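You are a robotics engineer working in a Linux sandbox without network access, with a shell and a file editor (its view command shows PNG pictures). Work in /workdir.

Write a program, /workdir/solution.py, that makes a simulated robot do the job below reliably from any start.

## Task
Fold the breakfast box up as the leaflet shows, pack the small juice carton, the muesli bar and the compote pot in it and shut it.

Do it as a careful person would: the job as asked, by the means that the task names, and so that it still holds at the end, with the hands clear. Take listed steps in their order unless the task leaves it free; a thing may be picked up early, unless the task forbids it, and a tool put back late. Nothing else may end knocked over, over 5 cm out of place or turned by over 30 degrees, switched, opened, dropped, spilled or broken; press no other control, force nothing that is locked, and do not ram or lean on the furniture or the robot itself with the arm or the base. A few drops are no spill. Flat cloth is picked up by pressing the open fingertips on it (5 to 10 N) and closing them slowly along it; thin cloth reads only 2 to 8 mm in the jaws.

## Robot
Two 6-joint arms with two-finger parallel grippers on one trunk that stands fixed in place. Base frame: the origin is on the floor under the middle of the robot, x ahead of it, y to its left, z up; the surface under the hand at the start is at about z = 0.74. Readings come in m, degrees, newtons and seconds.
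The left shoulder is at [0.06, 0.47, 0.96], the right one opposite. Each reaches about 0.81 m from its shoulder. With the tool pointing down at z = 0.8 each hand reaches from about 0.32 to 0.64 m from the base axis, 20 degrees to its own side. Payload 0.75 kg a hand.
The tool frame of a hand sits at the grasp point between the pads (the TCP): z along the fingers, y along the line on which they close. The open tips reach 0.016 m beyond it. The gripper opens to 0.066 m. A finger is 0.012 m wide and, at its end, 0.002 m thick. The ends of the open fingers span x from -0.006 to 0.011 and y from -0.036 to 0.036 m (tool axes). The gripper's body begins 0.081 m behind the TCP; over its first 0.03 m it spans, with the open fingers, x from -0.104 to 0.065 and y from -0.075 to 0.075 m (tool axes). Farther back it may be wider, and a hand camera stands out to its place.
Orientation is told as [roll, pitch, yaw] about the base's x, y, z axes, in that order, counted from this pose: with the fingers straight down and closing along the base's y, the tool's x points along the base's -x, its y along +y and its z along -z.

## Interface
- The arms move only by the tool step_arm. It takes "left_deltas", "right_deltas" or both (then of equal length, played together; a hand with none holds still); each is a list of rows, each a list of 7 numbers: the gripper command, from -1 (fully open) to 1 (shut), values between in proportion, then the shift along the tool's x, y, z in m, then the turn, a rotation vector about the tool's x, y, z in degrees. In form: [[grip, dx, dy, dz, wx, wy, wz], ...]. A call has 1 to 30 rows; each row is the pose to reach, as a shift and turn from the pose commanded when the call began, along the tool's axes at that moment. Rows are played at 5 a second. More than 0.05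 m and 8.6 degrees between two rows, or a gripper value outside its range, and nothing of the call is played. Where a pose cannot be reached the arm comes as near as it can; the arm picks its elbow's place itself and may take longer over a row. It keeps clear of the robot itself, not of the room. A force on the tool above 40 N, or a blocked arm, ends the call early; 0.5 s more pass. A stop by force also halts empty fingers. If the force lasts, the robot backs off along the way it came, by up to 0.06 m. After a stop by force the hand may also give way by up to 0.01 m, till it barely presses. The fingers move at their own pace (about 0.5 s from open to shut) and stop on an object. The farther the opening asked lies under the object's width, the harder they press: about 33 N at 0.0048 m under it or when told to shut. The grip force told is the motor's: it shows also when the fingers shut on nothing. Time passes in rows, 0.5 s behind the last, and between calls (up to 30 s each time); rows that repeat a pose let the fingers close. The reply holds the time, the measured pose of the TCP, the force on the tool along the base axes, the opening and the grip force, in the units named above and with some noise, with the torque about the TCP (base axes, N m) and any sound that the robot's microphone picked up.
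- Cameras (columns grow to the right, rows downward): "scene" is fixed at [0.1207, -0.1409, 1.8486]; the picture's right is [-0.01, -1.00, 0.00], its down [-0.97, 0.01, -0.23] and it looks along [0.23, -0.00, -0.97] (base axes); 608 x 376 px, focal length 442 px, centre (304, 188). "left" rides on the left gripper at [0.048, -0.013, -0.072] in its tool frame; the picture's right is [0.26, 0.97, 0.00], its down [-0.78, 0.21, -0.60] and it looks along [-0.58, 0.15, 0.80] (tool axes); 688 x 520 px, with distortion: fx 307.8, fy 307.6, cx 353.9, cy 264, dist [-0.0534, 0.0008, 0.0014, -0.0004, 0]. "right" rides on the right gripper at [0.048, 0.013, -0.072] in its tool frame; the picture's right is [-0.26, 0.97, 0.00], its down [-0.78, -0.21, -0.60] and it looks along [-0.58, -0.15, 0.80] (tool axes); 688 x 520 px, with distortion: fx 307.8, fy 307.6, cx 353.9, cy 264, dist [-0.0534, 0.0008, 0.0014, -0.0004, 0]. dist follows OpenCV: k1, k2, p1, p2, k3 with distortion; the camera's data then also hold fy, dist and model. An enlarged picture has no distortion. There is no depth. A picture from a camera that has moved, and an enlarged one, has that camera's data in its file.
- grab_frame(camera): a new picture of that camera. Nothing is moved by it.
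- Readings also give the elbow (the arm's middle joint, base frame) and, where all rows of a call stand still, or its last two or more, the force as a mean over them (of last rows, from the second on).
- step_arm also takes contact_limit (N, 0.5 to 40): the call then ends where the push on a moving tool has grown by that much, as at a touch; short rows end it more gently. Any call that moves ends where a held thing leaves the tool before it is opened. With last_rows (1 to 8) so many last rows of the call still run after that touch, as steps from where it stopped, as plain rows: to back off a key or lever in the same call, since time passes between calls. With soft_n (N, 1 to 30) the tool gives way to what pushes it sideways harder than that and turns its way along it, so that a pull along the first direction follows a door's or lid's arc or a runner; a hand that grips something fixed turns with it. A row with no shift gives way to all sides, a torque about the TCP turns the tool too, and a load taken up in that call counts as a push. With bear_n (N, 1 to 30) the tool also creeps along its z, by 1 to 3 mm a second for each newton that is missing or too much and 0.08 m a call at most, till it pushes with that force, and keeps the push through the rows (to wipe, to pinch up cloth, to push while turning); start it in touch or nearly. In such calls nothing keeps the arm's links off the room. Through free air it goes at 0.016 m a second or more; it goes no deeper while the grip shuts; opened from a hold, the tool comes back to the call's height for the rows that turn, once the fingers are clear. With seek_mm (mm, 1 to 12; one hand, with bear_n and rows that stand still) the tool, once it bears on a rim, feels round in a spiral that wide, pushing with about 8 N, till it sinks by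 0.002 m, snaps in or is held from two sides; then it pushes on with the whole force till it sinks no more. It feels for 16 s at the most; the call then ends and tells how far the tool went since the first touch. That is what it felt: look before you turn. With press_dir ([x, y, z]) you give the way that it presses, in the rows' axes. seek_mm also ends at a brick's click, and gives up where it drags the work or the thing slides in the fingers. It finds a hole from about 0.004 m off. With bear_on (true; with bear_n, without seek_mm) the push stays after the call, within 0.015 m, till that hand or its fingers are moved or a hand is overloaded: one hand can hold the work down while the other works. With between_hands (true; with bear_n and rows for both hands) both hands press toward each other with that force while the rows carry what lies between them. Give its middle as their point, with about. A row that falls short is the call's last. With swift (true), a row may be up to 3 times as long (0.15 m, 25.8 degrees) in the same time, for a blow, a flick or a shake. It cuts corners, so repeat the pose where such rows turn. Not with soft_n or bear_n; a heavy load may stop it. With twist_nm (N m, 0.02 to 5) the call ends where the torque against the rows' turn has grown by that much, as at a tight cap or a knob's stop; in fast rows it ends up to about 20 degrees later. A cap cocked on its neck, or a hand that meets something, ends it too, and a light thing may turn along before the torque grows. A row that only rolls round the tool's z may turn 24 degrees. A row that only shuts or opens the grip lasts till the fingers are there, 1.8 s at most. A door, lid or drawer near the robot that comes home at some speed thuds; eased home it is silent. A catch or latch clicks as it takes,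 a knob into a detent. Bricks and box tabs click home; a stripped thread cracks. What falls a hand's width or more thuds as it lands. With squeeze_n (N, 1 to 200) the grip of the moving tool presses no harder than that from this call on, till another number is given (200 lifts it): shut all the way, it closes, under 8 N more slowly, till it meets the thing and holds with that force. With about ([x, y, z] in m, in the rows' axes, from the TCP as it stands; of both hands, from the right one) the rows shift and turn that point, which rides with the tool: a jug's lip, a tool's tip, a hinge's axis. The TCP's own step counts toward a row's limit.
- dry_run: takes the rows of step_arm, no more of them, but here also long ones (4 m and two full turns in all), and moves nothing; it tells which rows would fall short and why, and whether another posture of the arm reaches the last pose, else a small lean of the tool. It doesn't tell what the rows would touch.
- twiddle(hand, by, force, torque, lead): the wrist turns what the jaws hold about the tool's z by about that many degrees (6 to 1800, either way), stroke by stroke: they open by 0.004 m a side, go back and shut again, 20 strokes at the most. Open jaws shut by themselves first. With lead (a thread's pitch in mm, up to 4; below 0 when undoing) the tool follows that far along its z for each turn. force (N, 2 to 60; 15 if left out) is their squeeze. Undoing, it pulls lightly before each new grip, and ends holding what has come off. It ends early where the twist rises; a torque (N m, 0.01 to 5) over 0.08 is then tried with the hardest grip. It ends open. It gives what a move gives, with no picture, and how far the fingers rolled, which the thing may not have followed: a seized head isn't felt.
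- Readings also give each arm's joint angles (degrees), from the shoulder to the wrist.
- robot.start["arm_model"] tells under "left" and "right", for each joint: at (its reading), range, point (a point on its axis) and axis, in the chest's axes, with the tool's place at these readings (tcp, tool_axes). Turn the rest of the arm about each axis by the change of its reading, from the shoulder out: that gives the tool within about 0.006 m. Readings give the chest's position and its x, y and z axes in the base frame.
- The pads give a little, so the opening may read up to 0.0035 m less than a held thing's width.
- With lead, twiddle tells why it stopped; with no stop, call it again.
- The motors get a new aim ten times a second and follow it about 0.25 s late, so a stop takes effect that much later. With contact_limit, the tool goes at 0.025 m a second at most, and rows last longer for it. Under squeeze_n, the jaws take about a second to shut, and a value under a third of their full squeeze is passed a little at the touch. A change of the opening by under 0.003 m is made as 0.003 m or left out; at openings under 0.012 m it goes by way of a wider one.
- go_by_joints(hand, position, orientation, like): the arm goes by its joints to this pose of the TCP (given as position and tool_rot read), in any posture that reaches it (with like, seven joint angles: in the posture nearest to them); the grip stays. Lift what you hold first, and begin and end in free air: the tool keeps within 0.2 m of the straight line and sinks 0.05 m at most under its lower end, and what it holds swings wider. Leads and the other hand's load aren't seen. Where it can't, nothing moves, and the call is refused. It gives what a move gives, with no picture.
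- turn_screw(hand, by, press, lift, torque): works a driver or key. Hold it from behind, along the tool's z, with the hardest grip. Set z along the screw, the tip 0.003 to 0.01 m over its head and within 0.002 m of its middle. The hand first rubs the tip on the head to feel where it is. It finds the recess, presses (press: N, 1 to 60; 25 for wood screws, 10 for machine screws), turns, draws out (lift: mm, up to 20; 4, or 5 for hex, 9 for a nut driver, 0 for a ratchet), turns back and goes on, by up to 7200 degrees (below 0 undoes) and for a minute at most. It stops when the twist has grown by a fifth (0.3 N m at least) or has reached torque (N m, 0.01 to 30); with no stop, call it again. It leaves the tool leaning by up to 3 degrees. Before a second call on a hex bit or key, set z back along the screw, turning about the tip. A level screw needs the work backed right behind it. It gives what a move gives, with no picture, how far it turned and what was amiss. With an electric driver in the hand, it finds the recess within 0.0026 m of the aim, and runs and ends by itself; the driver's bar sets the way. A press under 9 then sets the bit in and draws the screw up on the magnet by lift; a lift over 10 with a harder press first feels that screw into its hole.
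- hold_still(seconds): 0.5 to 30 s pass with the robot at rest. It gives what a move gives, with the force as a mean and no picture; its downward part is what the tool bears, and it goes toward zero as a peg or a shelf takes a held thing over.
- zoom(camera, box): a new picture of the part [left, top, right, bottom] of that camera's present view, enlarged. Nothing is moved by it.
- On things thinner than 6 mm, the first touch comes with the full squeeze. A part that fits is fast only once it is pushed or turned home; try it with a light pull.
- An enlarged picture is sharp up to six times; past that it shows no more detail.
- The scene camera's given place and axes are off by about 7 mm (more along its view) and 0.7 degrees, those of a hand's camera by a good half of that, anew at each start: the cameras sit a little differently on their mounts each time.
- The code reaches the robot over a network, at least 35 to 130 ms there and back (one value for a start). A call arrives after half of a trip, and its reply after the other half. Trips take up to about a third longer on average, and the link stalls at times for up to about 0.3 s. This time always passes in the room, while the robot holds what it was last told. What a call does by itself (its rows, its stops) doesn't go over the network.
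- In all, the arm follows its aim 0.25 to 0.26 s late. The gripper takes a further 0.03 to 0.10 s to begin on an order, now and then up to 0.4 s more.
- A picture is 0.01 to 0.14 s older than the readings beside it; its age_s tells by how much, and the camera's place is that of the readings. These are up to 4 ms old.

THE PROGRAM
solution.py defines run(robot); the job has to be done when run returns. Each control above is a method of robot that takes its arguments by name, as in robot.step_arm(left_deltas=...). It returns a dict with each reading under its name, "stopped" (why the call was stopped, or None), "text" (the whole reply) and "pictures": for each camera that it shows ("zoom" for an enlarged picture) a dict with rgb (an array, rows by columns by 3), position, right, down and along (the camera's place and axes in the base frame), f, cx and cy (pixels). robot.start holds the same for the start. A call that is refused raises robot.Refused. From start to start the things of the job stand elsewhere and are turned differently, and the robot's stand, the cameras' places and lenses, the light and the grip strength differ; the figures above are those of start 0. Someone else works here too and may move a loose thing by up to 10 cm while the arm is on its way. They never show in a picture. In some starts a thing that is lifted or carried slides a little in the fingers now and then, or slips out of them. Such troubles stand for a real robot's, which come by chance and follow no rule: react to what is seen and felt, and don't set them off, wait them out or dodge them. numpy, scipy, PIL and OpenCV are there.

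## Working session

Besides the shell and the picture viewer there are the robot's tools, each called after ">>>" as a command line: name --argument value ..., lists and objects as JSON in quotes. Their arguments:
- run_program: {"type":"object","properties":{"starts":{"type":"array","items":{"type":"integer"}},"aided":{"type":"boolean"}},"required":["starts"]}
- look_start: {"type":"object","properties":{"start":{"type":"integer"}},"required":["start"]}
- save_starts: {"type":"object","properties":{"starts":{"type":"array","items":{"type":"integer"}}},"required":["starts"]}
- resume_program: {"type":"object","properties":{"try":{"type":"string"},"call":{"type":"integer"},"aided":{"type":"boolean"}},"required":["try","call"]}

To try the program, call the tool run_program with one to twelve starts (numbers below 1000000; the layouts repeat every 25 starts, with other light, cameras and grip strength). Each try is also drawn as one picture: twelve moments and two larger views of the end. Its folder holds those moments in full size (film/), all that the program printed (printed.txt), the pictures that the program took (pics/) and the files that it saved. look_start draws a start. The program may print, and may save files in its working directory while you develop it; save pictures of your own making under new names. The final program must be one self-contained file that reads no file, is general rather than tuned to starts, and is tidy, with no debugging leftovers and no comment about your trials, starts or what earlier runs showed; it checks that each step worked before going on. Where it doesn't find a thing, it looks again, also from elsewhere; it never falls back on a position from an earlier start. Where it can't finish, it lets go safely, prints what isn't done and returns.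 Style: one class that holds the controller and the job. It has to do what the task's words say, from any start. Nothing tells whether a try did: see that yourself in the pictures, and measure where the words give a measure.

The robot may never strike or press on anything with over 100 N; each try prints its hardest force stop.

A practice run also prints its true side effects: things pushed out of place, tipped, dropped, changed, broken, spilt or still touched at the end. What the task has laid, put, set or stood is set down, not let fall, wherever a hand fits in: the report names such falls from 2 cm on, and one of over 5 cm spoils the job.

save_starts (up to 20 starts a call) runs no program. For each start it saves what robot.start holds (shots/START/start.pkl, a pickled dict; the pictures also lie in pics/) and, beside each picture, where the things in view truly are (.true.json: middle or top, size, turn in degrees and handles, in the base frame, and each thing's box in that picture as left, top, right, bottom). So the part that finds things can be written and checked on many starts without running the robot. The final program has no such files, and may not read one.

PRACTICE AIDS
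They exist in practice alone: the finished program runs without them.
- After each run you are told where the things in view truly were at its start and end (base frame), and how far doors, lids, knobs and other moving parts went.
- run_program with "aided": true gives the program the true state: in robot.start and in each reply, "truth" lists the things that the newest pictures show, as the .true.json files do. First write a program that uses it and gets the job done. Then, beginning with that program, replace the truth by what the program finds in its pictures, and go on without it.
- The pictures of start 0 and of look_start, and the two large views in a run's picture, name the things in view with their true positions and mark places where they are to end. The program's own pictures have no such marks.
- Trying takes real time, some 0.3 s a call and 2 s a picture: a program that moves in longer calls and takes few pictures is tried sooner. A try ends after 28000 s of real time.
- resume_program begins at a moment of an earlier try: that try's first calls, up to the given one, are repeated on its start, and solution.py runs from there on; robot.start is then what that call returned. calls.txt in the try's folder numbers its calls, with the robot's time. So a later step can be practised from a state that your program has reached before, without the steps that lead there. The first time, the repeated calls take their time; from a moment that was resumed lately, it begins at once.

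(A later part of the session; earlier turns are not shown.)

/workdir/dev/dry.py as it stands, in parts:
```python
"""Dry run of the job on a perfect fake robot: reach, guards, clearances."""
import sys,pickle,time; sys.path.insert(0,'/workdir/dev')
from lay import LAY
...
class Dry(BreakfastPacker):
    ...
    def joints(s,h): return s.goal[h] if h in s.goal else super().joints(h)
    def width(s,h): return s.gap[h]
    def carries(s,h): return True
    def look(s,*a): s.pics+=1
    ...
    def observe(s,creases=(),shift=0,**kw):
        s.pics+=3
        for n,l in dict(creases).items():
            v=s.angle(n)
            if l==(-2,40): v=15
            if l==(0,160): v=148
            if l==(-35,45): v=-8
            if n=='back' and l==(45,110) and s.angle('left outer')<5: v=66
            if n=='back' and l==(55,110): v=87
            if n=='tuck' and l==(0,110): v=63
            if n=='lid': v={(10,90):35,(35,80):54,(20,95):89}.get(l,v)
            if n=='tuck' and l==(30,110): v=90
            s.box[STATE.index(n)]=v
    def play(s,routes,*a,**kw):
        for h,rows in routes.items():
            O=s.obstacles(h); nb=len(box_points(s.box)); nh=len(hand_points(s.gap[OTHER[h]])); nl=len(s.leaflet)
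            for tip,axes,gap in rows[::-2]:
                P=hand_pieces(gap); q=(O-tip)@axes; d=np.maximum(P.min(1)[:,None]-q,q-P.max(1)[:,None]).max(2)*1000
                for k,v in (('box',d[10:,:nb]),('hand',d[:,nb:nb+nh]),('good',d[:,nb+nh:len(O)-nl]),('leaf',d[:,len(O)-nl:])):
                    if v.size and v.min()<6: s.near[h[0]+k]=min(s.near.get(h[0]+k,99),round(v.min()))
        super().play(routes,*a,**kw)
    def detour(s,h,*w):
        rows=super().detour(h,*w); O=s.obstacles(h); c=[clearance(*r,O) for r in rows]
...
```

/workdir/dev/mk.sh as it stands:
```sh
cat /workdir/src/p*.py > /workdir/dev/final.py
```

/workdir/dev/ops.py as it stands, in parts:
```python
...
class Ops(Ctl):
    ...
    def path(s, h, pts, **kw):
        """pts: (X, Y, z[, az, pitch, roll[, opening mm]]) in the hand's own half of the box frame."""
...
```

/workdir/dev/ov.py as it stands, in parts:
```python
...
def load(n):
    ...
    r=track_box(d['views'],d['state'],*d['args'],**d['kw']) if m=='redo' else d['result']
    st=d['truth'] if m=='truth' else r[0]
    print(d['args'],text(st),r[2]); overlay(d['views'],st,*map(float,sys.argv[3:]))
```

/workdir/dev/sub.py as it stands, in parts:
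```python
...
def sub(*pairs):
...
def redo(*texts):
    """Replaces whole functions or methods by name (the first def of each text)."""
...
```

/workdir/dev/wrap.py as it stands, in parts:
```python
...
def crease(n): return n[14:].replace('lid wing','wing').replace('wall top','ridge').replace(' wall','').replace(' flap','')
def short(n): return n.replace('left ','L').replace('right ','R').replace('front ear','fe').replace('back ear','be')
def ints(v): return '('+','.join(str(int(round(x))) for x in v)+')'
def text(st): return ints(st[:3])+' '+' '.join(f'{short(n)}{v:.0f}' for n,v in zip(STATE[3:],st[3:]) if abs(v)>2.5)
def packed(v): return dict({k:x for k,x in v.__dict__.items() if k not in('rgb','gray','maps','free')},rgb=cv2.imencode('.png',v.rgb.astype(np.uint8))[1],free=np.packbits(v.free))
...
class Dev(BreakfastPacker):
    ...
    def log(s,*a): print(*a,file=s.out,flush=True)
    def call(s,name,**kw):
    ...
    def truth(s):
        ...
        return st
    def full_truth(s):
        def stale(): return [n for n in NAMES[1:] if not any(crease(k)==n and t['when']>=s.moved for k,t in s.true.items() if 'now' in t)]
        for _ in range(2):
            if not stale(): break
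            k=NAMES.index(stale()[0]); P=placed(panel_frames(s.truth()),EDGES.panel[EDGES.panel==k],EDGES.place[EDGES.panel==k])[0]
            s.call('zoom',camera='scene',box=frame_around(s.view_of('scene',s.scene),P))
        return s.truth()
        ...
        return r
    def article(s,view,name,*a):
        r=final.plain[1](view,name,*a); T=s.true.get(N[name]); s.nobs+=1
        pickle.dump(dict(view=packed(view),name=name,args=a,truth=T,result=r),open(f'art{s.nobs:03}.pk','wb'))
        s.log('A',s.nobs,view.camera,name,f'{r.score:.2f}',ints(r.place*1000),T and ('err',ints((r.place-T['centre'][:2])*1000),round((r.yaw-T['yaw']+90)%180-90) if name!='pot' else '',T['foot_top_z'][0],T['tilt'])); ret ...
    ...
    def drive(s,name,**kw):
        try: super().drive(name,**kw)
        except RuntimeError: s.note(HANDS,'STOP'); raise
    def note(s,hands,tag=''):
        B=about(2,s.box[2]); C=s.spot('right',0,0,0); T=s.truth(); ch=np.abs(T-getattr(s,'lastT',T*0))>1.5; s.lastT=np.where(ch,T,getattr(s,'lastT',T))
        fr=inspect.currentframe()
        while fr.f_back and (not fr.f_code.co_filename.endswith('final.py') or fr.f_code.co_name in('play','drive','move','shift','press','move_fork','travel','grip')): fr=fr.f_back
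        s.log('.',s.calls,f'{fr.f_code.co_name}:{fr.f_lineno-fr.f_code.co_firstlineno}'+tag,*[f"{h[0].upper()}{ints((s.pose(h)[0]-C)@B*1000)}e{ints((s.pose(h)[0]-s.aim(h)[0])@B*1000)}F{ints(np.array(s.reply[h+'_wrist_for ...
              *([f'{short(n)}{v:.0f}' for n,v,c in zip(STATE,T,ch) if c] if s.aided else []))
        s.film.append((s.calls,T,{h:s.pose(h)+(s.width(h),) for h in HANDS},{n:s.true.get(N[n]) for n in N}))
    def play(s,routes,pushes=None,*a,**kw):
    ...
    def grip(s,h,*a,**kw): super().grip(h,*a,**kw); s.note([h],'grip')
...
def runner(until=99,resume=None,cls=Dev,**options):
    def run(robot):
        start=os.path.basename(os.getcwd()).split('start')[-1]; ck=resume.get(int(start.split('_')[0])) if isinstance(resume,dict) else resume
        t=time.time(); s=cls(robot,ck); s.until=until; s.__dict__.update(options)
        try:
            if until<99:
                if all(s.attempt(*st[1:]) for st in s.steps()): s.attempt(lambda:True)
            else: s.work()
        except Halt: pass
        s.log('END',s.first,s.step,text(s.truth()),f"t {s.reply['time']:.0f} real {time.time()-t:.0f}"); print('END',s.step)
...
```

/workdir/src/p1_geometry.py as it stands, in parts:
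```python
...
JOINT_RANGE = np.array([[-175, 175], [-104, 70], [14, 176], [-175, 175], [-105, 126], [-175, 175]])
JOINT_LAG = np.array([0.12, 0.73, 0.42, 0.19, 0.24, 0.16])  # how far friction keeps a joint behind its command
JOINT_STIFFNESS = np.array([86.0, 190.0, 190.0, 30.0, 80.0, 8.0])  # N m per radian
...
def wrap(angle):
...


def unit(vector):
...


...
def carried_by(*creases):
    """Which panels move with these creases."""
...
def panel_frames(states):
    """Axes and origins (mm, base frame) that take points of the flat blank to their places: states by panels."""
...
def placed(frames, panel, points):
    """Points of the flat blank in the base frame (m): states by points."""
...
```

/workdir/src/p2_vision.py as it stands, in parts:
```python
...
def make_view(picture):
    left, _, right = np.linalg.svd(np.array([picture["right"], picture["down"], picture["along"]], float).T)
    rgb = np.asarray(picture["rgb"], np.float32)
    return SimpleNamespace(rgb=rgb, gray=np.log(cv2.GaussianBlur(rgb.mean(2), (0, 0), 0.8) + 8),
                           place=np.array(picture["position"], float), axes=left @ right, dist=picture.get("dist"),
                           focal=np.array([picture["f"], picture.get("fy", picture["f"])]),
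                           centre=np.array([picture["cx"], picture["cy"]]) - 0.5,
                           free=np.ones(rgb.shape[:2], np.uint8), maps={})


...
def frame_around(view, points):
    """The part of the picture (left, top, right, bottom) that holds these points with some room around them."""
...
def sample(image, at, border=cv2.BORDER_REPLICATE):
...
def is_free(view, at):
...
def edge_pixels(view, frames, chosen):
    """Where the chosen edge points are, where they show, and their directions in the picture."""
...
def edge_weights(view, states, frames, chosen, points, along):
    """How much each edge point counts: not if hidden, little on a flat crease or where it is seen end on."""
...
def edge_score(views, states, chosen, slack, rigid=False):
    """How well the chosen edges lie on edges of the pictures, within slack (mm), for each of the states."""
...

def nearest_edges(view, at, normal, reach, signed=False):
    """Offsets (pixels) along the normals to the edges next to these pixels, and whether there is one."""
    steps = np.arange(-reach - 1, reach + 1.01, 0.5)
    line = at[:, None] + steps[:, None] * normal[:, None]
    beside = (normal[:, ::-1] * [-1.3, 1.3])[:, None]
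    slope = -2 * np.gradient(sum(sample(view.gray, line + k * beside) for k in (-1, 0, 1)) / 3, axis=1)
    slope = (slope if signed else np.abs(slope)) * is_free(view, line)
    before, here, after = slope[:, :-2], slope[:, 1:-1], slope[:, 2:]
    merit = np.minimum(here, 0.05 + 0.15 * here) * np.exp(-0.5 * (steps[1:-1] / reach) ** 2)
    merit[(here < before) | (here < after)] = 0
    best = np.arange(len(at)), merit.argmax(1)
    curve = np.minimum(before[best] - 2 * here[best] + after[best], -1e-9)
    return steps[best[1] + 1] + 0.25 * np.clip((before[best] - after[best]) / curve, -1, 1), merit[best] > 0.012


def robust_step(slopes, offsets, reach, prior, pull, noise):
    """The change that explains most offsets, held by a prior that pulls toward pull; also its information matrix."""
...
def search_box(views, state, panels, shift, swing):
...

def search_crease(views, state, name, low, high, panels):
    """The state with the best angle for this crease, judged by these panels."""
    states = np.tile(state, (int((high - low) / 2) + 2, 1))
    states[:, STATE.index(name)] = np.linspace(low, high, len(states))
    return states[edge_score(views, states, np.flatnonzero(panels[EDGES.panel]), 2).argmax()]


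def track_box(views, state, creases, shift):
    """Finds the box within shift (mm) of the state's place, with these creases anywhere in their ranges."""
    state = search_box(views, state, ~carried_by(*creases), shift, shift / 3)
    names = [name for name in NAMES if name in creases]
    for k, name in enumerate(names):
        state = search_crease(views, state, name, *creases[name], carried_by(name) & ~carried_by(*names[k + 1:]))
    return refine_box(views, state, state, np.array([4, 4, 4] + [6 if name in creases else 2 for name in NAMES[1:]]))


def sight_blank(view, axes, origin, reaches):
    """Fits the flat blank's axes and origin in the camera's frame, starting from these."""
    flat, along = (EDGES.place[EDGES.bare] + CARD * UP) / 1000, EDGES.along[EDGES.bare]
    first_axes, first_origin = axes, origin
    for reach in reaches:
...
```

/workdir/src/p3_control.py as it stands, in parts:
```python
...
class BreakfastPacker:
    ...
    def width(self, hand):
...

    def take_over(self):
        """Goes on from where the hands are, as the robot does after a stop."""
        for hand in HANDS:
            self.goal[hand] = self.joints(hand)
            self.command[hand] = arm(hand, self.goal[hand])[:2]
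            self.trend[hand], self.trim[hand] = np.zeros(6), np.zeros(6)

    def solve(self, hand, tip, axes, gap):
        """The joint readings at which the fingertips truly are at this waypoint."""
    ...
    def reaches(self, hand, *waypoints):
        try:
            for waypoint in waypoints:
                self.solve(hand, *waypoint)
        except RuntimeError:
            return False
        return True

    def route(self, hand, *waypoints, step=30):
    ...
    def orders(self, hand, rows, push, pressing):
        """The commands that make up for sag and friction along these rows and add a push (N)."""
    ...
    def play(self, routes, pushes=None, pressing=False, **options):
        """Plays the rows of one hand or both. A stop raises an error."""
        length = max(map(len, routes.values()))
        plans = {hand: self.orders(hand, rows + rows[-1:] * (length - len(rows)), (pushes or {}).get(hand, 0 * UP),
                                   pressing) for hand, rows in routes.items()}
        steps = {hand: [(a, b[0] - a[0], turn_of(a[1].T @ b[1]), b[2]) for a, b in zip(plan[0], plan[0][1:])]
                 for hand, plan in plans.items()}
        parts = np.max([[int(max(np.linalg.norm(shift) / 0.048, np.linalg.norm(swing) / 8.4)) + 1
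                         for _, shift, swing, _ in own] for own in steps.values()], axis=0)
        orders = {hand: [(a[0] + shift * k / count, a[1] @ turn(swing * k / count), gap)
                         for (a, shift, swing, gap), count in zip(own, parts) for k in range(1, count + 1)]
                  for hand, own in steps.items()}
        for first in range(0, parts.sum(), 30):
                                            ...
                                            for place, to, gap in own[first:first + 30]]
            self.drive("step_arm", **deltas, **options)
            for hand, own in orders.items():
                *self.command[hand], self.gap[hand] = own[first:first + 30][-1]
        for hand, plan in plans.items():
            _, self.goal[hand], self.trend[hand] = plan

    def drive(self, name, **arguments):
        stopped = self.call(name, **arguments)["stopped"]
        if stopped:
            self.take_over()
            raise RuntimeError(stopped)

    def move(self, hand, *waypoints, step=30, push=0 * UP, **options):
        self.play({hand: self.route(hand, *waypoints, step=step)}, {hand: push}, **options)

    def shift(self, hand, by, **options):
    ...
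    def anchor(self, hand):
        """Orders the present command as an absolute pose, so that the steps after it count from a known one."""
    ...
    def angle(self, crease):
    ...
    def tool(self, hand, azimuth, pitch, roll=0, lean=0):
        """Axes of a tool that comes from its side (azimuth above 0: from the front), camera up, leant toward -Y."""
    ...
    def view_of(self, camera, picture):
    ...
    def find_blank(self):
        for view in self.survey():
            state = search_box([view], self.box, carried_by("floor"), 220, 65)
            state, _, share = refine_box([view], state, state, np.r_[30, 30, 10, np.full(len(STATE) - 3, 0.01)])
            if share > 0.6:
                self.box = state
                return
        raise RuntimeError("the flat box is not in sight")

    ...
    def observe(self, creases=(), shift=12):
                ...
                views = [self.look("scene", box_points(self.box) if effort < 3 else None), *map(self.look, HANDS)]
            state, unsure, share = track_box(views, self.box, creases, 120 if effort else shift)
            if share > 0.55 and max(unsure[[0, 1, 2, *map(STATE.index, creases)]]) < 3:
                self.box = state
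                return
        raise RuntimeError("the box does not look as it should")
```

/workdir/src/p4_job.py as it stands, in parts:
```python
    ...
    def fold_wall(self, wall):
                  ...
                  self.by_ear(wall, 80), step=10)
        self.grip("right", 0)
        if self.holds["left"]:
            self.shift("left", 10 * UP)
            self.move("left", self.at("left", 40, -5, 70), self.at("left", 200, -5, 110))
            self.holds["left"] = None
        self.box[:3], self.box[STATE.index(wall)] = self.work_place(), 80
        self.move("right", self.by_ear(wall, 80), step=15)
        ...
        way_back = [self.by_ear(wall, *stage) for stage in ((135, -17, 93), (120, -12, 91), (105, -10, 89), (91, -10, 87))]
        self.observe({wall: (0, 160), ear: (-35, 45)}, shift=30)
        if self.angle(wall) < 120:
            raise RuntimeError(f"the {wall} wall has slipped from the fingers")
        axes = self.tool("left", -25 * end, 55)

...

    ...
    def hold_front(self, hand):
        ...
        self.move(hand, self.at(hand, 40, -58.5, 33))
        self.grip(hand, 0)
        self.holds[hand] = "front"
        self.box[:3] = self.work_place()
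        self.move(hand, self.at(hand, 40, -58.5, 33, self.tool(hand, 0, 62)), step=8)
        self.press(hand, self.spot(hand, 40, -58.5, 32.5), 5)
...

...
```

View /workdir/dev/a.png

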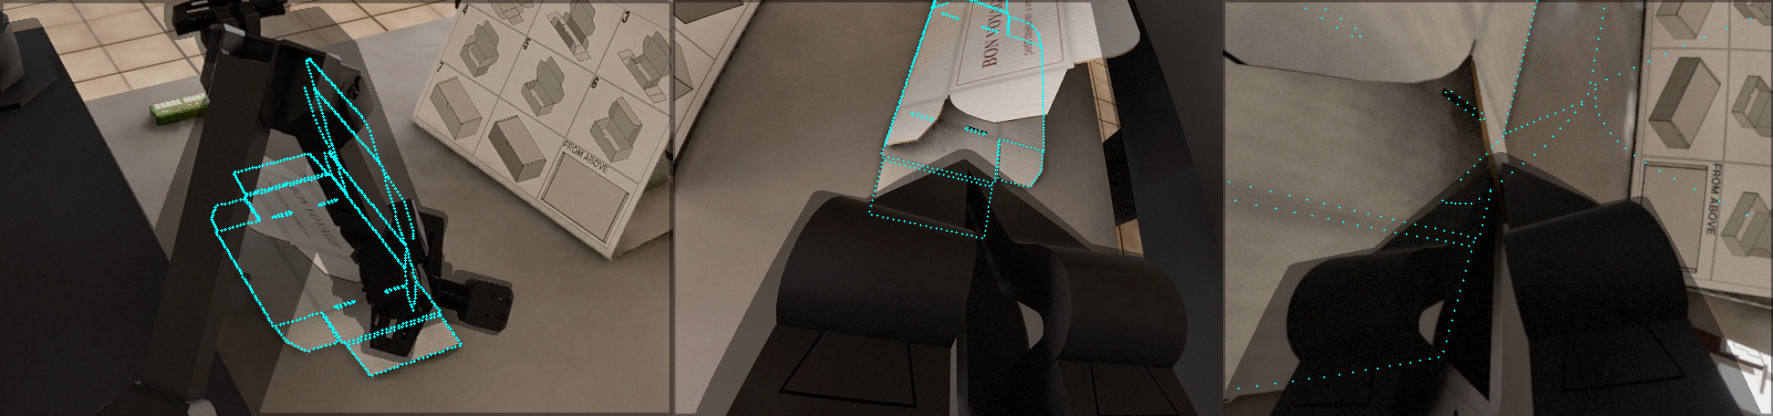

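```bash
cd /workdir/dev; python - <<'E'
from sub import *
redo('''
def search_crease(views, state, name, low, high, panels):
    """The states with the likeliest angles for this crease, judged by these panels, and their scores."""
    states = np.tile(state, (int((high - low) / 2) + 2, 1))
    states[:, STATE.index(name)] = np.linspace(low, high, len(states))
    scores = sum(edge_score(views, states, np.flatnonzero(panels[EDGES.panel]), slack) for slack in (2, 5))
    peaks = [k for k in np.argsort(-scores) if k == max(k - 4, 0) + scores[max(k - 4, 0):k + 5].argmax()]
    return [(scores[k], states[k]) for k in peaks[:3]]
''','''
def track_box(views, state, creases, shift):
    """Finds the box within shift (mm) of the state's place, with these creases anywhere in their ranges."""
    guesses = [(0, search_box(views, state, ~carried_by(*creases), shift, shift / 3))]
    names = [name for name in NAMES if name in creases]
    for k, name in enumerate(names):
        panels = carried_by(name) & ~carried_by(*names[k + 1:])
        guesses = sorted(((before + score, better) for before, guess in guesses
                          for score, better in search_crease(views, guess, name, *creases[name], panels)),
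                         key=lambda guess: -guess[0])[:5]
    leeway = np.array([4, 4, 4] + [6 if name in creases else 2 for name in NAMES[1:]])
    return max((refine_box(views, guess, leeway) for _, guess in guesses), key=lambda fit: fit.merit)
''','''
def refine_box(views, expected, leeway):
    """Fits the whole state to the edges; tells also how unsure each value is and what share of the edges is found."""
    every, state = np.arange(len(EDGES.panel)), expected
    for reach in (7, 4, 3):
        states = np.vstack([state, state + 0.01 * np.eye(len(state))])
        frames = panel_frames(states)
        slopes, offsets, shown = [np.zeros((0, len(state)))], [np.zeros(0)], 20
        for view in views:
            points, at, along = edge_pixels(view, frames, every)
            weight = edge_weights(view, states[:1], [f[:1] for f in frames], every, points[:1], along[:1])
            use = ((weight > 0.35) & is_free(view, at[:1]))[0]
            if use.any():
                normal = unit(along[0, use, ::-1] * [1, -1])
                offset, found = nearest_edges(view, at[0, use], normal, reach)
                slopes.append((((at[1:, use] - at[0, use]) * normal).sum(2).T / 0.01)[found])
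                offsets.append(offset[found])
                shown += use.sum()
        slopes, offsets = np.vstack(slopes), np.concatenate(offsets)
        change, information = robust_step(slopes, offsets, reach, leeway ** -2.0, expected - state, 1.5)
        state = state + change
    hits = (np.abs(offsets - slopes @ change) < 2).sum()
    return SimpleNamespace(state=state, share=hits / shown, merit=hits - 0.5 * shown,
                           unsure=np.sqrt(np.diag(np.linalg.inv(information + np.diag(leeway ** -2.0)))))
''')
sub('''            state = search_box([view], self.box, carried_by("floor"), 220, 65)
            state, _, share = refine_box([view], state, state, np.r_[30, 30, 10, np.full(len(STATE) - 3, 0.01)])
            if share > 0.6:
                self.box = state
''','''            state = search_box([view], self.box, carried_by("floor"), 220, 65)
            fit = refine_box([view], state, np.r_[30, 30, 10, np.full(len(STATE) - 3, 0.01)])
            if fit.share > 0.6:
                self.box = fit.state
''','''            state, unsure, share = track_box(views, self.box, creases, 120 if effort else shift)
            if share > 0.55 and max(unsure[[0, 1, 2, *map(STATE.index, creases)]]) < 3:
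                self.box = state
''','''            fit = track_box(views, self.box, creases, 120 if effort else shift)
            if fit.share > 0.72 - 0.05 * effort and max(fit.unsure[[0, 1, 2, *map(STATE.index, creases)]]) < 3:
                self.box = fit.state
''')
s=open('wrap.py').read()
a=s.index('    def full_truth'); b=s.index('    def article')
s=s[:a]+'''    def full_truth(s,vis):
        def stale(): return [n for n in NAMES[1:] if not any(crease(k)==n and t['when']>=s.moved for k,t in s.true.items() if 'now' in t)]
        tried=[]
        for _ in range(3):
            todo=sorted((n for n in stale() if n not in tried),key=lambda n:-abs(vis-s.truth())[STATE.index(n)])
            if not todo or abs(vis-s.truth())[STATE.index(todo[0])]<4: break
            tried.append(todo[0]); k=NAMES.index(todo[0]); P=placed(panel_frames(vis),EDGES.panel[EDGES.panel==k],EDGES.place[EDGES.panel==k])[0]
            s.call('zoom',camera='scene',box=frame_around(s.view_of('scene',s.scene),P))
        T=s.truth(); old=stale()
        for n in old:
            T[STATE.index(n)]=vis[STATE.index(n)]
            for k,t in s.true.items():
                if 'now' in t and crease(k)==n: t['now']=T[STATE.index(n)]
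        return T,old
    def track(s,views,state,*a,**kw):
        t=time.process_time(); r=final.plain[0](views,state,*a,**kw); t=time.process_time()-t; T,old=s.full_truth(r.state) if s.aided else (None,[]); s.nobs+=1
        pickle.dump(dict(views=[packed(v) for v in views],state=state,args=a,kw=kw,truth=T,stale=old,result=r,step=s.step,offset=getattr(s,'offset',None)),open(f'obs{s.nobs:03}.pk','wb'))
        u=max(r.unsure[[0,1,2,*map(STATE.index,a[0])]])
        if T is None: s.log('O',s.nobs,text(r.state),f'share {r.share:.2f} u{u:.1f}'); return r
        if not hasattr(s,'offset'): s.offset=np.r_[(r.state-T)[:3],np.zeros(len(T)-3)]; s.log('offset',s.offset[:3].round(1))
        e=r.state-T-s.offset; bad=[f'{short(n)}{v:+.0f}' for n,v,l in zip(STATE,e,[3.5,3.5,2.5]+[25 if 'ridge' in n or 'inner' in n else 6 for n in STATE[3:]]) if abs(v)>l]
        s.log('O',s.nobs,text(T+s.offset),f'share {r.share:.2f} u{u:.1f} err',ints(e[:3]),*(['BAD']+bad if bad else []),*['?'+short(n) for n in old if n in a[0]])
        if s.lean_on_truth and bad: return SimpleNamespace(state=T+s.offset,unsure=r.unsure*0,share=1)
        return r
'''+s[b:]
s=s.replace("w{s.width(h):.0f}/","w{s.width(h):.{int(s.width(h)<3)}f}/").replace("l[:140]","l[:220]")
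s=s.replace("s.until=until; s.__dict__.update(options)","s.until=until; patch=options.get('patch'); s.__dict__.update({k:v for k,v in options.items() if k!='patch'}); patch and patch(s)")
open('wrap.py','w').write(s)
s=open('ov.py').read().replace("else r[0]","else r.state").replace("r[2]","r.share"); open('ov.py','w').write(s)
E
cat > ev.py <<'E'
"""ev.py glob : re-run tracking on saved observations"""
from ov import *
import time
OFF={'065_start14':(1.3,1,0),'065_start17':(3.5,-3.8,-0.5)}
n=0;tt=0;sh=[]
for f in sorted(sum((glob.glob(f'/workdir/runs/{g}.pk') for g in sys.argv[1:]),[])):
    d=load(f[14:-3]); t=time.time(); r=track_box(d['views'],d['state'],*d['args'],**d['kw']); tt+=time.time()-t; n+=1
    if d['truth'] is None: print(f[14:-3],d['step'],f'{r.share:.2f}',text(r.state)); continue
    off=d.get('offset'); off=np.r_[OFF.get(f.split('/')[3],(0,0,0)),np.zeros(len(STATE)-3)] if off is None else off
    e=r.state-d['truth']-off; bad=[f'{short(n)}{v:+.0f}' for n,v,l in zip(STATE,e,[3.5,3.5,2.5]+[25 if 'ridge' in n or 'inner' in n else 6 for n in STATE[3:]]) if abs(v)>l]
    u=max(r.unsure[[0,1,2,*map(STATE.index,d['args'][0])]])
    if bad or r.share<0.74 or u>2.5: print(f[14:-3],d['step'],f'{r.share:.2f} u{u:.1f}',*bad)
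    else: sh.append(r.share)
print(n,'obs',f'{tt/n:.1f}s each; good shares',np.percentile(sh,[0,10,50]).round(2) if sh else '')
E
python ev.py '065*/obs*'
```

```text
065_start14/obs016 fold_wall back 0.87 u1.3 x+4 Rbe+65
065_start14/obs021 fold_wall front 0.87 u1.3 Rfe+72
065_start14/obs022 fold_wall front 0.90 u1.0 front-56
065_start14/obs024 fold_ear left back 0.51 u1.9 x+16 y+59 yaw-6 back+26 Lbe+110
065_start14/obs026 fold_ear left back 0.51 u1.8 x+4 y+63 yaw-9 back+15 Lbe+84
065_start17/obs023 fold_wall back 0.87 u4.5
065_start17/obs024 fold_wall back 0.79 u1.1 Rbe-9
065_start17/obs025 fold_wall back 0.90 u1.4 back-59 Rbe-39
065_start17/obs026 fold_wall front 0.69 u0.9 back+60
065_start17/obs028 fold_wall front 0.86 u0.9 front-36 Rfe-28
065_start17/obs030 fold_ear left back 0.61 u1.5 x+13 y+60 yaw-8 back+23 Lbe+35
065_start17/obs032 fold_ear left back 0.60 u1.7 x+7 y+63 yaw-10 back+7 Lbe+72
34 obs 1.0s each; good shares [0.8  0.83 0.87]
```

```bash
cd /workdir; python dev/ov.py 065_start17/obs028 redo; cp dev/a.png dev/b.png; python dev/ov.py 065_start17/obs025 redo; python -c "
import cv2,numpy as np
cv2.imwrite('dev/a.png',np.vstack([cv2.imread('dev/b.png'),cv2.imread('dev/a.png')]))"
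```

```text
({'front': (40, 120), 'right front ear': (-35, 45)}, 20) (384,4,-91) front109 back82 Lbe-7 Rfe-25 Rbe4 0.8630573248407644
({'back': (40, 120), 'right back ear': (-35, 45)}, 20) (391,2,-87) back86 Rbe-35 0.9030837004405287
```

View /workdir/dev/a.png

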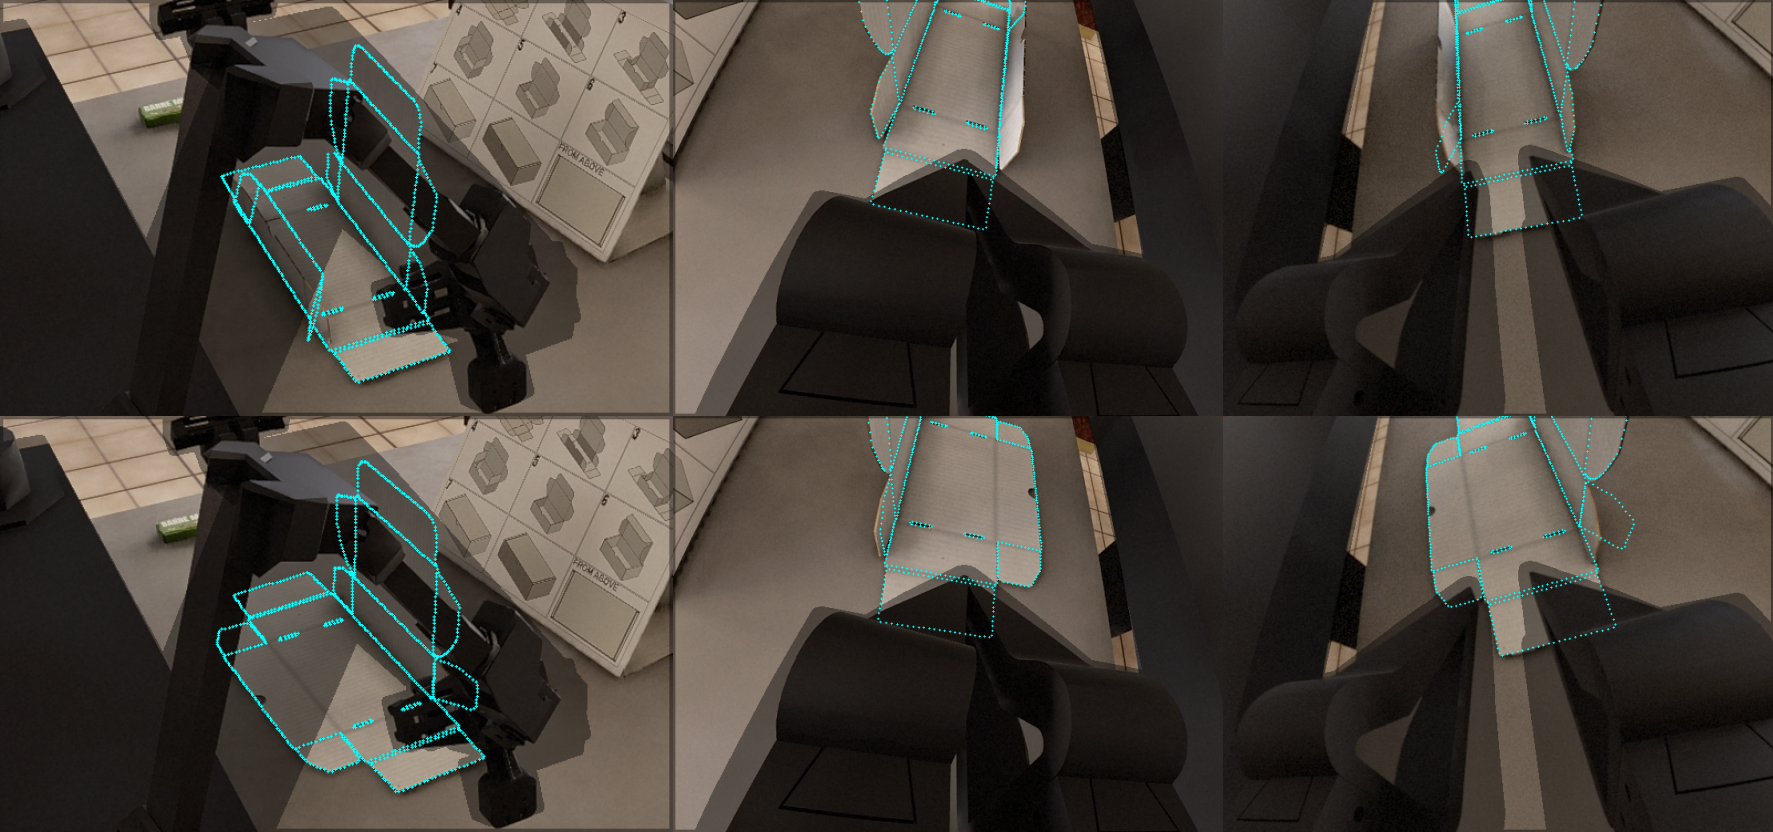

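```bash
cd /workdir/dev; python - <<'E'
from ov import *
for n in ('065_start17/obs025','065_start14/obs022'):
    d=load(n)
    for v in d['views']:
        g=v.gray; sl=np.abs(np.gradient(cv2.blur(g,(1,3)),axis=1)); 
        print(n,v.camera,g.shape,[ (lo,round(float(np.median(sl[(v.free>0)&(np.exp(g)>lo)&(np.exp(g)<lo*1.6)])),4)) for lo in (20,40,70,110) if ((v.free>0)&(np.exp(g)>lo)&(np.exp(g)<lo*1.6)).sum()>500], np.median(sl[v.free>0]).round(4))
E
```

```text
065_start17/obs025 scene (376, 608) [(20, 0.0218), (40, 0.0107), (70, 0.0054), (110, 0.0049)] 0.0056
065_start17/obs025 left (520, 688) [(20, 0.1232), (40, 0.0077), (70, 0.0048), (110, 0.0041)] 0.0059
065_start17/obs025 right (520, 688) [(20, 0.1082), (40, 0.011), (70, 0.0079), (110, 0.0059)] 0.0088
065_start14/obs022 scene (376, 608) [(20, 0.0799), (40, 0.0119), (70, 0.0055), (110, 0.006)] 0.0067
065_start14/obs022 left (520, 688) [(20, 0.0861), (40, 0.0091), (70, 0.0049), (110, 0.0049)] 0.0059
065_start14/obs022 right (520, 688) [(20, 0.039), (40, 0.0116), (70, 0.0063), (110, 0.0061)] 0.008
```

```bash
cd /workdir/dev; python - <<'E'
from sub import *
redo('''
def nearest_edges(view, at, normal, reach, signed=False):
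    """Offsets (pixels) along the normals to the edges next to these pixels, and whether there is one."""
    steps = np.arange(-reach - 1, reach + 1.01, 0.5)
    line = at[:, None] + steps[:, None] * normal[:, None]
    beside = (normal[:, ::-1] * [-1.4, 1.4])[:, None]
    slope = -2 * np.gradient(sum(sample(view.gray, line + k * beside) for k in range(-2, 3)) / 5, axis=1)
    slope = (slope if signed else np.abs(slope)) * is_free(view, line)
    before, here, after = slope[:, :-2], slope[:, 1:-1], slope[:, 2:]
    merit = np.minimum(here, 0.05 + 0.15 * here) * np.exp(-0.5 * (steps[1:-1] / reach) ** 2)
    merit[(here < before) | (here < after) | (here < 2.5 * view.grain)] = 0
    best = np.arange(len(at)), merit.argmax(1)
    curve = np.minimum(before[best] - 2 * here[best] + after[best], -1e-9)
    return steps[best[1] + 1] + 0.25 * np.clip((before[best] - after[best]) / curve, -1, 1), merit[best] > 0
''','''
def refine_box(views, expected, leeway):
    """Fits the whole state to the edges; tells also how unsure each value is and what share of the edges is found."""
    every, state = np.arange(len(EDGES.panel)), expected
    for reach in (7, 4, 3, 1.5):
        states = np.vstack([state, state + 0.01 * np.eye(len(state))])
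        frames = panel_frames(states)
        slopes, offsets, lengths = [np.zeros((0, len(state)))], [np.zeros(0)], np.array([60.0, 0])
        for view in views:
            points, at, along = edge_pixels(view, frames, every)
            weight = edge_weights(view, states[:1], [f[:1] for f in frames], every, points[:1], along[:1])
            use = ((weight > 0.35) & is_free(view, at[:1]))[0]
            if use.any():
                normal = unit(along[0, use, ::-1] * [1, -1])
                offset, found = nearest_edges(view, at[0, use], normal, reach)
                slopes.append((((at[1:, use] - at[0, use]) * normal).sum(2).T / 0.01)[found])
                offsets.append(offset[found])
                lengths += edge_lengths(view, at[0, use], along[0, use], found)
        change, information = robust_step(np.vstack(slopes), np.concatenate(offsets), reach, leeway ** -2.0,
                                          expected - state, 1.5)
        state = state + change
    return SimpleNamespace(state=state, share=lengths[1] / lengths.sum(), merit=lengths[1] - 0.7 * lengths[0],
                           unsure=np.sqrt(np.diag(np.linalg.inv(information + np.diag(leeway ** -2.0)))))
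''')
sub('''def refine_box(''','''def edge_lengths(view, at, along, found):
    """How many pixels of edge are missed and how many are found; edges that cover each other count once."""
    canvas = np.zeros_like(view.free)
    strokes = np.clip(np.stack([at - 2 * along, at + 2 * along], 1), -9999, 9999).astype(np.int32)
    for value, some in ((1, ~found), (2, found)):
        cv2.polylines(canvas, list(strokes[some]), False, value, 3)
    return np.bincount(canvas.ravel(), minlength=3)[1:] / 5


def refine_box(''','''    return SimpleNamespace(rgb=rgb, gray=np.log(cv2.GaussianBlur(rgb.mean(2), (0, 0), 0.8) + 8),
''','''    gray = np.log(cv2.GaussianBlur(rgb.mean(2), (0, 0), 0.8) + 8)
    return SimpleNamespace(rgb=rgb, gray=gray, grain=np.median(np.abs(np.gradient(gray, axis=1))[gray >= np.median(gray)]),
''')
E
sed -i 's/r.share<0.74/r.share<0.55/' ev.py; python ev.py '065*/obs*'
```

```text
065_start14/obs016 fold_wall back 0.82 u1.4 x+4 Rbe+65
065_start14/obs021 fold_wall front 0.85 u0.8 Rfe+41
065_start14/obs022 fold_wall front 0.95 u1.0 front-56
065_start14/obs024 fold_ear left back 0.48 u1.1 x+16 y+58 yaw-6 Lbe+52
065_start14/obs026 fold_ear left back 0.50 u1.5 x+4 y+62 yaw-9 back+15 Lbe+38
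065_start17/obs023 fold_wall back 0.89 u4.5
065_start17/obs024 fold_wall back 0.74 u1.1 Rbe-9
065_start17/obs025 fold_wall back 0.92 u0.9 back-59
065_start17/obs026 fold_wall front 0.59 u0.9 back+59
065_start17/obs027 fold_wall front 0.73 u0.7 Rfe+29
065_start17/obs028 fold_wall front 0.92 u0.9 front-57 Rfe-10
065_start17/obs030 fold_ear left back 0.48 u1.1 x+12 y+59 yaw-8 Lbe+48
065_start17/obs032 fold_ear left back 0.53 u1.9 x+6 y+65 yaw-10 back+17 Lbe+45
34 obs 1.2s each; good shares [0.75 0.86 0.92]
```

```bash
cd /workdir; python - <<'E'
import pickle,sys; sys.path.insert(0,'dev')
import numpy as np; np.set_printoptions(suppress=True,precision=1,linewidth=200)
for r in ('065_start14','065_start17'):
    servo,film=pickle.load(open(f'runs/{r}/film.pk','rb'))
    for h in ('left','right'):
        w=np.array([f[2][h][2] for f in film]); print(r,h,dict(zip(*np.unique(w[w<3].round(1),return_counts=True))).__repr__().replace('np.float64','').replace('np.int64',''))
E
```

```text
065_start14 left {(0.0): (126)}
065_start14 right {(0.0): (45), (0.8): (31), (1.0): (3), (1.3): (2), (1.4): (1), (1.5): (1), (2.2): (1), (2.7): (1)}
065_start17 left {(0.0): (111)}
065_start17 right {(0.0): (41), (1.0): (20), (1.1): (5), (1.5): (3), (2.9): (1)}
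```

```bash
cd /workdir/dev; python - <<'E'
from sub import *
sub('''            self.drive("step_arm", **deltas, **options)
            for hand, own in orders.items():
                *self.command[hand], self.gap[hand] = own[first:first + 30][-1]
''','''            text = self.drive("step_arm", **deltas, **options)
            for hand, own in orders.items():
                *self.command[hand], self.gap[hand] = own[first:first + 30][-1]
                if f"{hand} hand out of reach" in text:
                    self.command[hand] = arm(hand, self.joints(hand) - sag(hand, self.joints(hand)))[:2]
                    self.anchor(hand)
''','''            if fit.share > 0.72 - 0.05 * effort and max(fit.unsure[[0, 1, 2, *map(STATE.index, creases)]]) < 3:
''','''            if fit.share > 0.7 - 0.04 * effort and max(fit.unsure[[0, 1, 2, *map(STATE.index, creases)]]) < 4 + effort:
''','''            for waypoint in waypoints:
                self.solve(hand, *waypoint)
        except RuntimeError:
            return False
        return True
''','''            return all(self.solve(hand, *waypoint)[4] > LEAST_BEND for waypoint in waypoints)
        except RuntimeError:
            return False
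''','''JOINT_LAG =''','''LEAST_BEND = 14  # a straighter wrist has to spin to follow a path
JOINT_LAG =''',
'''    def take_over(self):''','''    def check_pinch(self, hand):
        if not 0.3 < self.width(hand) < 9:
            raise RuntimeError(f"the card is not between the {hand} hand's fingers")

    def take_over(self):''',
'''        self.grip("right", 0)
        if self.holds["left"]:
            self.shift("left", 10 * UP)
            self.move("left", self.at("left", 40, -5, 70), self.at("left", 200, -5, 110))
''','''        self.grip("right", 0)
        self.check_pinch("right")
        if self.holds["left"]:
            self.shift("left", 10 * UP)
            self.move("left", self.at("left", 40, -5, 70), self.at("left", 120, -15, 95))
''','''        self.observe({wall: (0, 160), ear: (-35, 45)}, shift=30)
        if self.angle(wall) < 120:
            raise RuntimeError(f"the {wall} wall has slipped from the fingers")
''','''        self.check_pinch("right")
        self.box[STATE.index(ear)] = -24
        self.observe({wall: (130, 156)}, shift=30)
''','''        self.grip(hand, 0)
        self.holds[hand] = "front"
''','''        self.grip(hand, 0)
        self.check_pinch(hand)
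        self.holds[hand] = "front"
''','''        self.grip(hand, 0)
        self.holds[hand] = "lid"
''','''        self.grip(hand, 0)
        self.check_pinch(hand)
        self.holds[hand] = "lid"
''','''        self.grip(hand, 0)
        self.box[:3] = place
''','''        self.grip(hand, 0)
        self.check_pinch(hand)
        self.box[:3] = place
''')
redo('''
    def drive(self, name, **arguments):
        reply = self.call(name, **arguments)
        if reply["stopped"]:
            self.take_over()
            raise RuntimeError(reply["stopped"])
        return reply["text"]
''')
s=open('wrap.py').read().replace("try: super().drive(name,**kw)","try: return super().drive(name,**kw)"); open('wrap.py','w').write(s)
s=open('dry.py').read().replace("l==(0,160)","l==(130,156)").replace("""        super().play(routes,*a,**kw)
""","""            b=min(s.solve(h,*r)[4] for r in rows)
            if b<13: fr=[f for f in traceback.extract_stack() if f.filename.endswith('final.py') and f.name not in('move','travel','shift','move_fork','press')][-1]; s.near[f'{h[0]}J5 {fr.name}:{fr.lineno}']=round(b)
        super().play(routes,*a,**kw)
""").replace("import sys,pickle,time","import sys,pickle,time,traceback").replace("    def carries(","    def check_pinch(s,h): pass\n    def carries("); open('dry.py','w').write(s)
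E
cd ..; python dev/dry.py "[14]" 99 0.58
```

```text
  calibrate True 55s {}
  look_around True 0s {}
  clear_goods True 61s {}
  align_blank True 31s {}
  fold_wall back True 66s {'rbox': 3}
  fold_wall front True 83s {'ltravel': (85, 3, 6), 'lbox': 3, 'lJ5 fold_wall:1315': 9, 'lJ5 fold_wall:1316': 10, 'lJ5 fold_wall:1317': 10, 'rbox': -2, 'lJ5 fold_wall:1319': 9, 'lJ5 fold_wall:1321': 11}
  fold_ear left back True 18s {'lbox': -7}
  fold_ear left front True 10s {}
  erect_back left True 13s {}
  fold_side left True 40s {'lbox': 0}
  fold_ear right back True 25s {'rbox': 4}
  fold_ear right front True 10s {}
  erect_back right True 0s {}
  fold_side right True 40s {'rbox': 2}
  bend_tuck True 49s {'lbox': 4}
  bend_wings True 30s {'rbox': 6, 'lbox': 3}
  place_box True 0s {}
  pack bar True 32s {}
  pack juice True 30s {}
  pack pot True 28s {}
  shut True 44s {'lbox': -4, 'rJ5 lower_lid:1555': 11, 'rJ5 shut:1577': 4, 'rJ5 shut:1578': 3, 'rJ5 shut:1579': 6, 'rJ5 shut:1581': 7, 'rbox': -7, 'rJ5 shut:1583': 7, 'rJ5 shut:1585': 1}
14 sim 666s pics 124 cpu 11
```

```bash
cd /workdir/dev; python - <<'E'
from sub import *
sub('axes = self.tool("left", -25 * end, 55)','axes = self.tool("left", -25 * end, 55 if wall == "back" else 68)')
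E
cd ..
cat > solution.py <<'E'
import sys; sys.path.insert(0,'/workdir/dev')
import wrap, numpy as np
def patch(s): s.box[3]=88; s.offset=np.r_[1.3,1,0,np.zeros(len(s.box)-3)]
run = wrap.runner(resume='065_start14/6', until=10, lean_on_truth=True, max_tries=2, patch=patch)
E
```

```text
(no output)
```

>>> resume_program --try "065_start14" --call 332 --aided true

```text
start 14: the program ran to its end; ended at 583 s after 58 calls; force stops 1, the hardest at 52 N; side effects: takeaway front is still touched; picture: runs/066_start14/film.png
truly, at the start (base frame, m): breakfast box middle [0.292, 0.058, 0.741], turned -88.0 degrees; small juice carton middle [0.486, -0.257, 0.756], turned 114.0 degrees; breakfast box inside top [0.296, 0.058, 0.742], turned -88.0 degrees; muesli bar middle [0.459, 0.269, 0.749], turned 77.0 degrees; compote pot middle [0.666, -0.156, 0.757], turned 39.0 degrees; breakfast box right outer wall middle [0.297, -0.077, 0.741], turned to 0.0 degrees (shut 90.0, open 0.0); breakfast box right wall top middle [0.298, -0.108, 0.741], turned to 0.0 degrees (shut 90.0, open 0.0); breakfast box left outer wall middle [0.288, 0.193, 0.741], turned to 0.0 degrees (shut 90.0, open 0.0); breakfast box right inner wall middle [0.299, -0.139, 0.741], turned to 0.0 degrees (shut 90.0, open 0.0); breakfast box right front ear middle [0.211, -0.074, 0.741], turned to -0.0 degrees (shut 90.0, open 0.0); breakfast box left back ear middle [0.374, 0.19, 0.741], turned to 0.0 degrees (shut 90.0, open 0.0); breakfast box left wall top middle [0.287, 0.224, 0.741], turned to 0.0 degrees (shut 90.0, open 0.0); breakfast box left inner wall middle [0.286, 0.255, 0.741], turned to 0.0 degrees (shut 90.0, open 0.0); breakfast box right back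 ear middle [0.383, -0.069, 0.741], turned to 0.0 degrees (shut 90.0, open 0.0); breakfast box left front ear middle [0.202, 0.184, 0.741], turned to -0.0 degrees (shut 90.0, open 0.0); breakfast box back wall middle [0.38, 0.061, 0.741], turned to -0.0 degrees (shut 90.0, open 0.0)
truly, at the end (base frame, m): breakfast box middle [0.392, -0.003, 0.741], turned -91.0 degrees; breakfast box inside top [0.396, -0.003, 0.742], turned -91.0 degrees; muesli bar middle [0.329, 0.422, 0.749], turned 0.0 degrees; compote pot middle [0.45, -0.485, 0.757], turned 12.0 degrees; breakfast box front wall middle [0.334, -0.002, 0.77], turned to 89.8 degrees (shut 90.0, open 0.0); breakfast box right front ear middle [0.333, -0.131, 0.768], turned to 2.5 degrees (shut 90.0, open 0.0); breakfast box right outer wall middle [0.391, -0.138, 0.741], turned to 0.6 degrees (shut 90.0, open 0.0); breakfast box back wall middle [0.452, -0.004, 0.77], turned to 87.0 degrees (shut 90.0, open 0.0); breakfast box right wall top middle [0.39, -0.169, 0.742], turned to 1.2 degrees (shut 90.0, open 0.0); breakfast box right back ear middle [0.45, -0.133, 0.768], turned to 1.1 degrees (shut 90.0, open 0.0); breakfast box lid middle [0.456, -0.004, 0.856], turned to 1.2 degrees (shut 90.0, open 0.0); breakfast box right lid wing middle [0.454, -0.123, 0.858], turned to 0.2 degrees (shut 90.0, open 0.0); breakfast box left inner wall middle [0.394, 0.099, 0.771], turned to 92.0 degrees (shut 90.0, open 0.0); breakfast box right inner wall middle [0.39, -0.2, 0.743], turned to 0.2 degrees (shut 90.0, open 0.0); breakfast box left wall top middle [0.394, 0.101, 0.799], turned to 88.4 degrees (shut 90.0, open 0.0); breakfast box left outer wall middle [0.394, 0.103, 0.77], turned to 89.6 degrees (shut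 90.0, open 0.0)
truly, parts that move: breakfast box right outer wall turns from 90 (shut) to 0 (open) degrees: 0 at the start, 0 to 1.8 on the way, 0.6 at the end; breakfast box right wall top turns from 90 (shut) to 0 (open) degrees: 0 at the start, 0 to 4 on the way, 1.2 at the end; breakfast box left outer wall turns from 90 (shut) to 0 (open) degrees: 0 at the start, 0 to 90.8 on the way, 89.6 at the end; breakfast box right inner wall turns from 90 (shut) to 0 (open) degrees: 0 at the start, 0 to 0.2 on the way, 0.2 at the end; breakfast box right front ear turns from 90 (shut) to 0 (open) degrees: -0 at the start, -31.7 to 51.2 on the way, 2.5 at the end; breakfast box left back ear turns from 90 (shut) to 0 (open) degrees: 0 at the start, -18 to 159.2 on the way, 89.5 at the end; breakfast box left wall top turns from 90 (shut) to 0 (open) degrees: 0 at the start, 0 to 102.9 on the way, 88.4 at the end; breakfast box left inner wall turns from 90 (shut) to 0 (open) degrees: 0 at the start, 0 to 102.2 on the way, 92 at the end
END <lambda>
```

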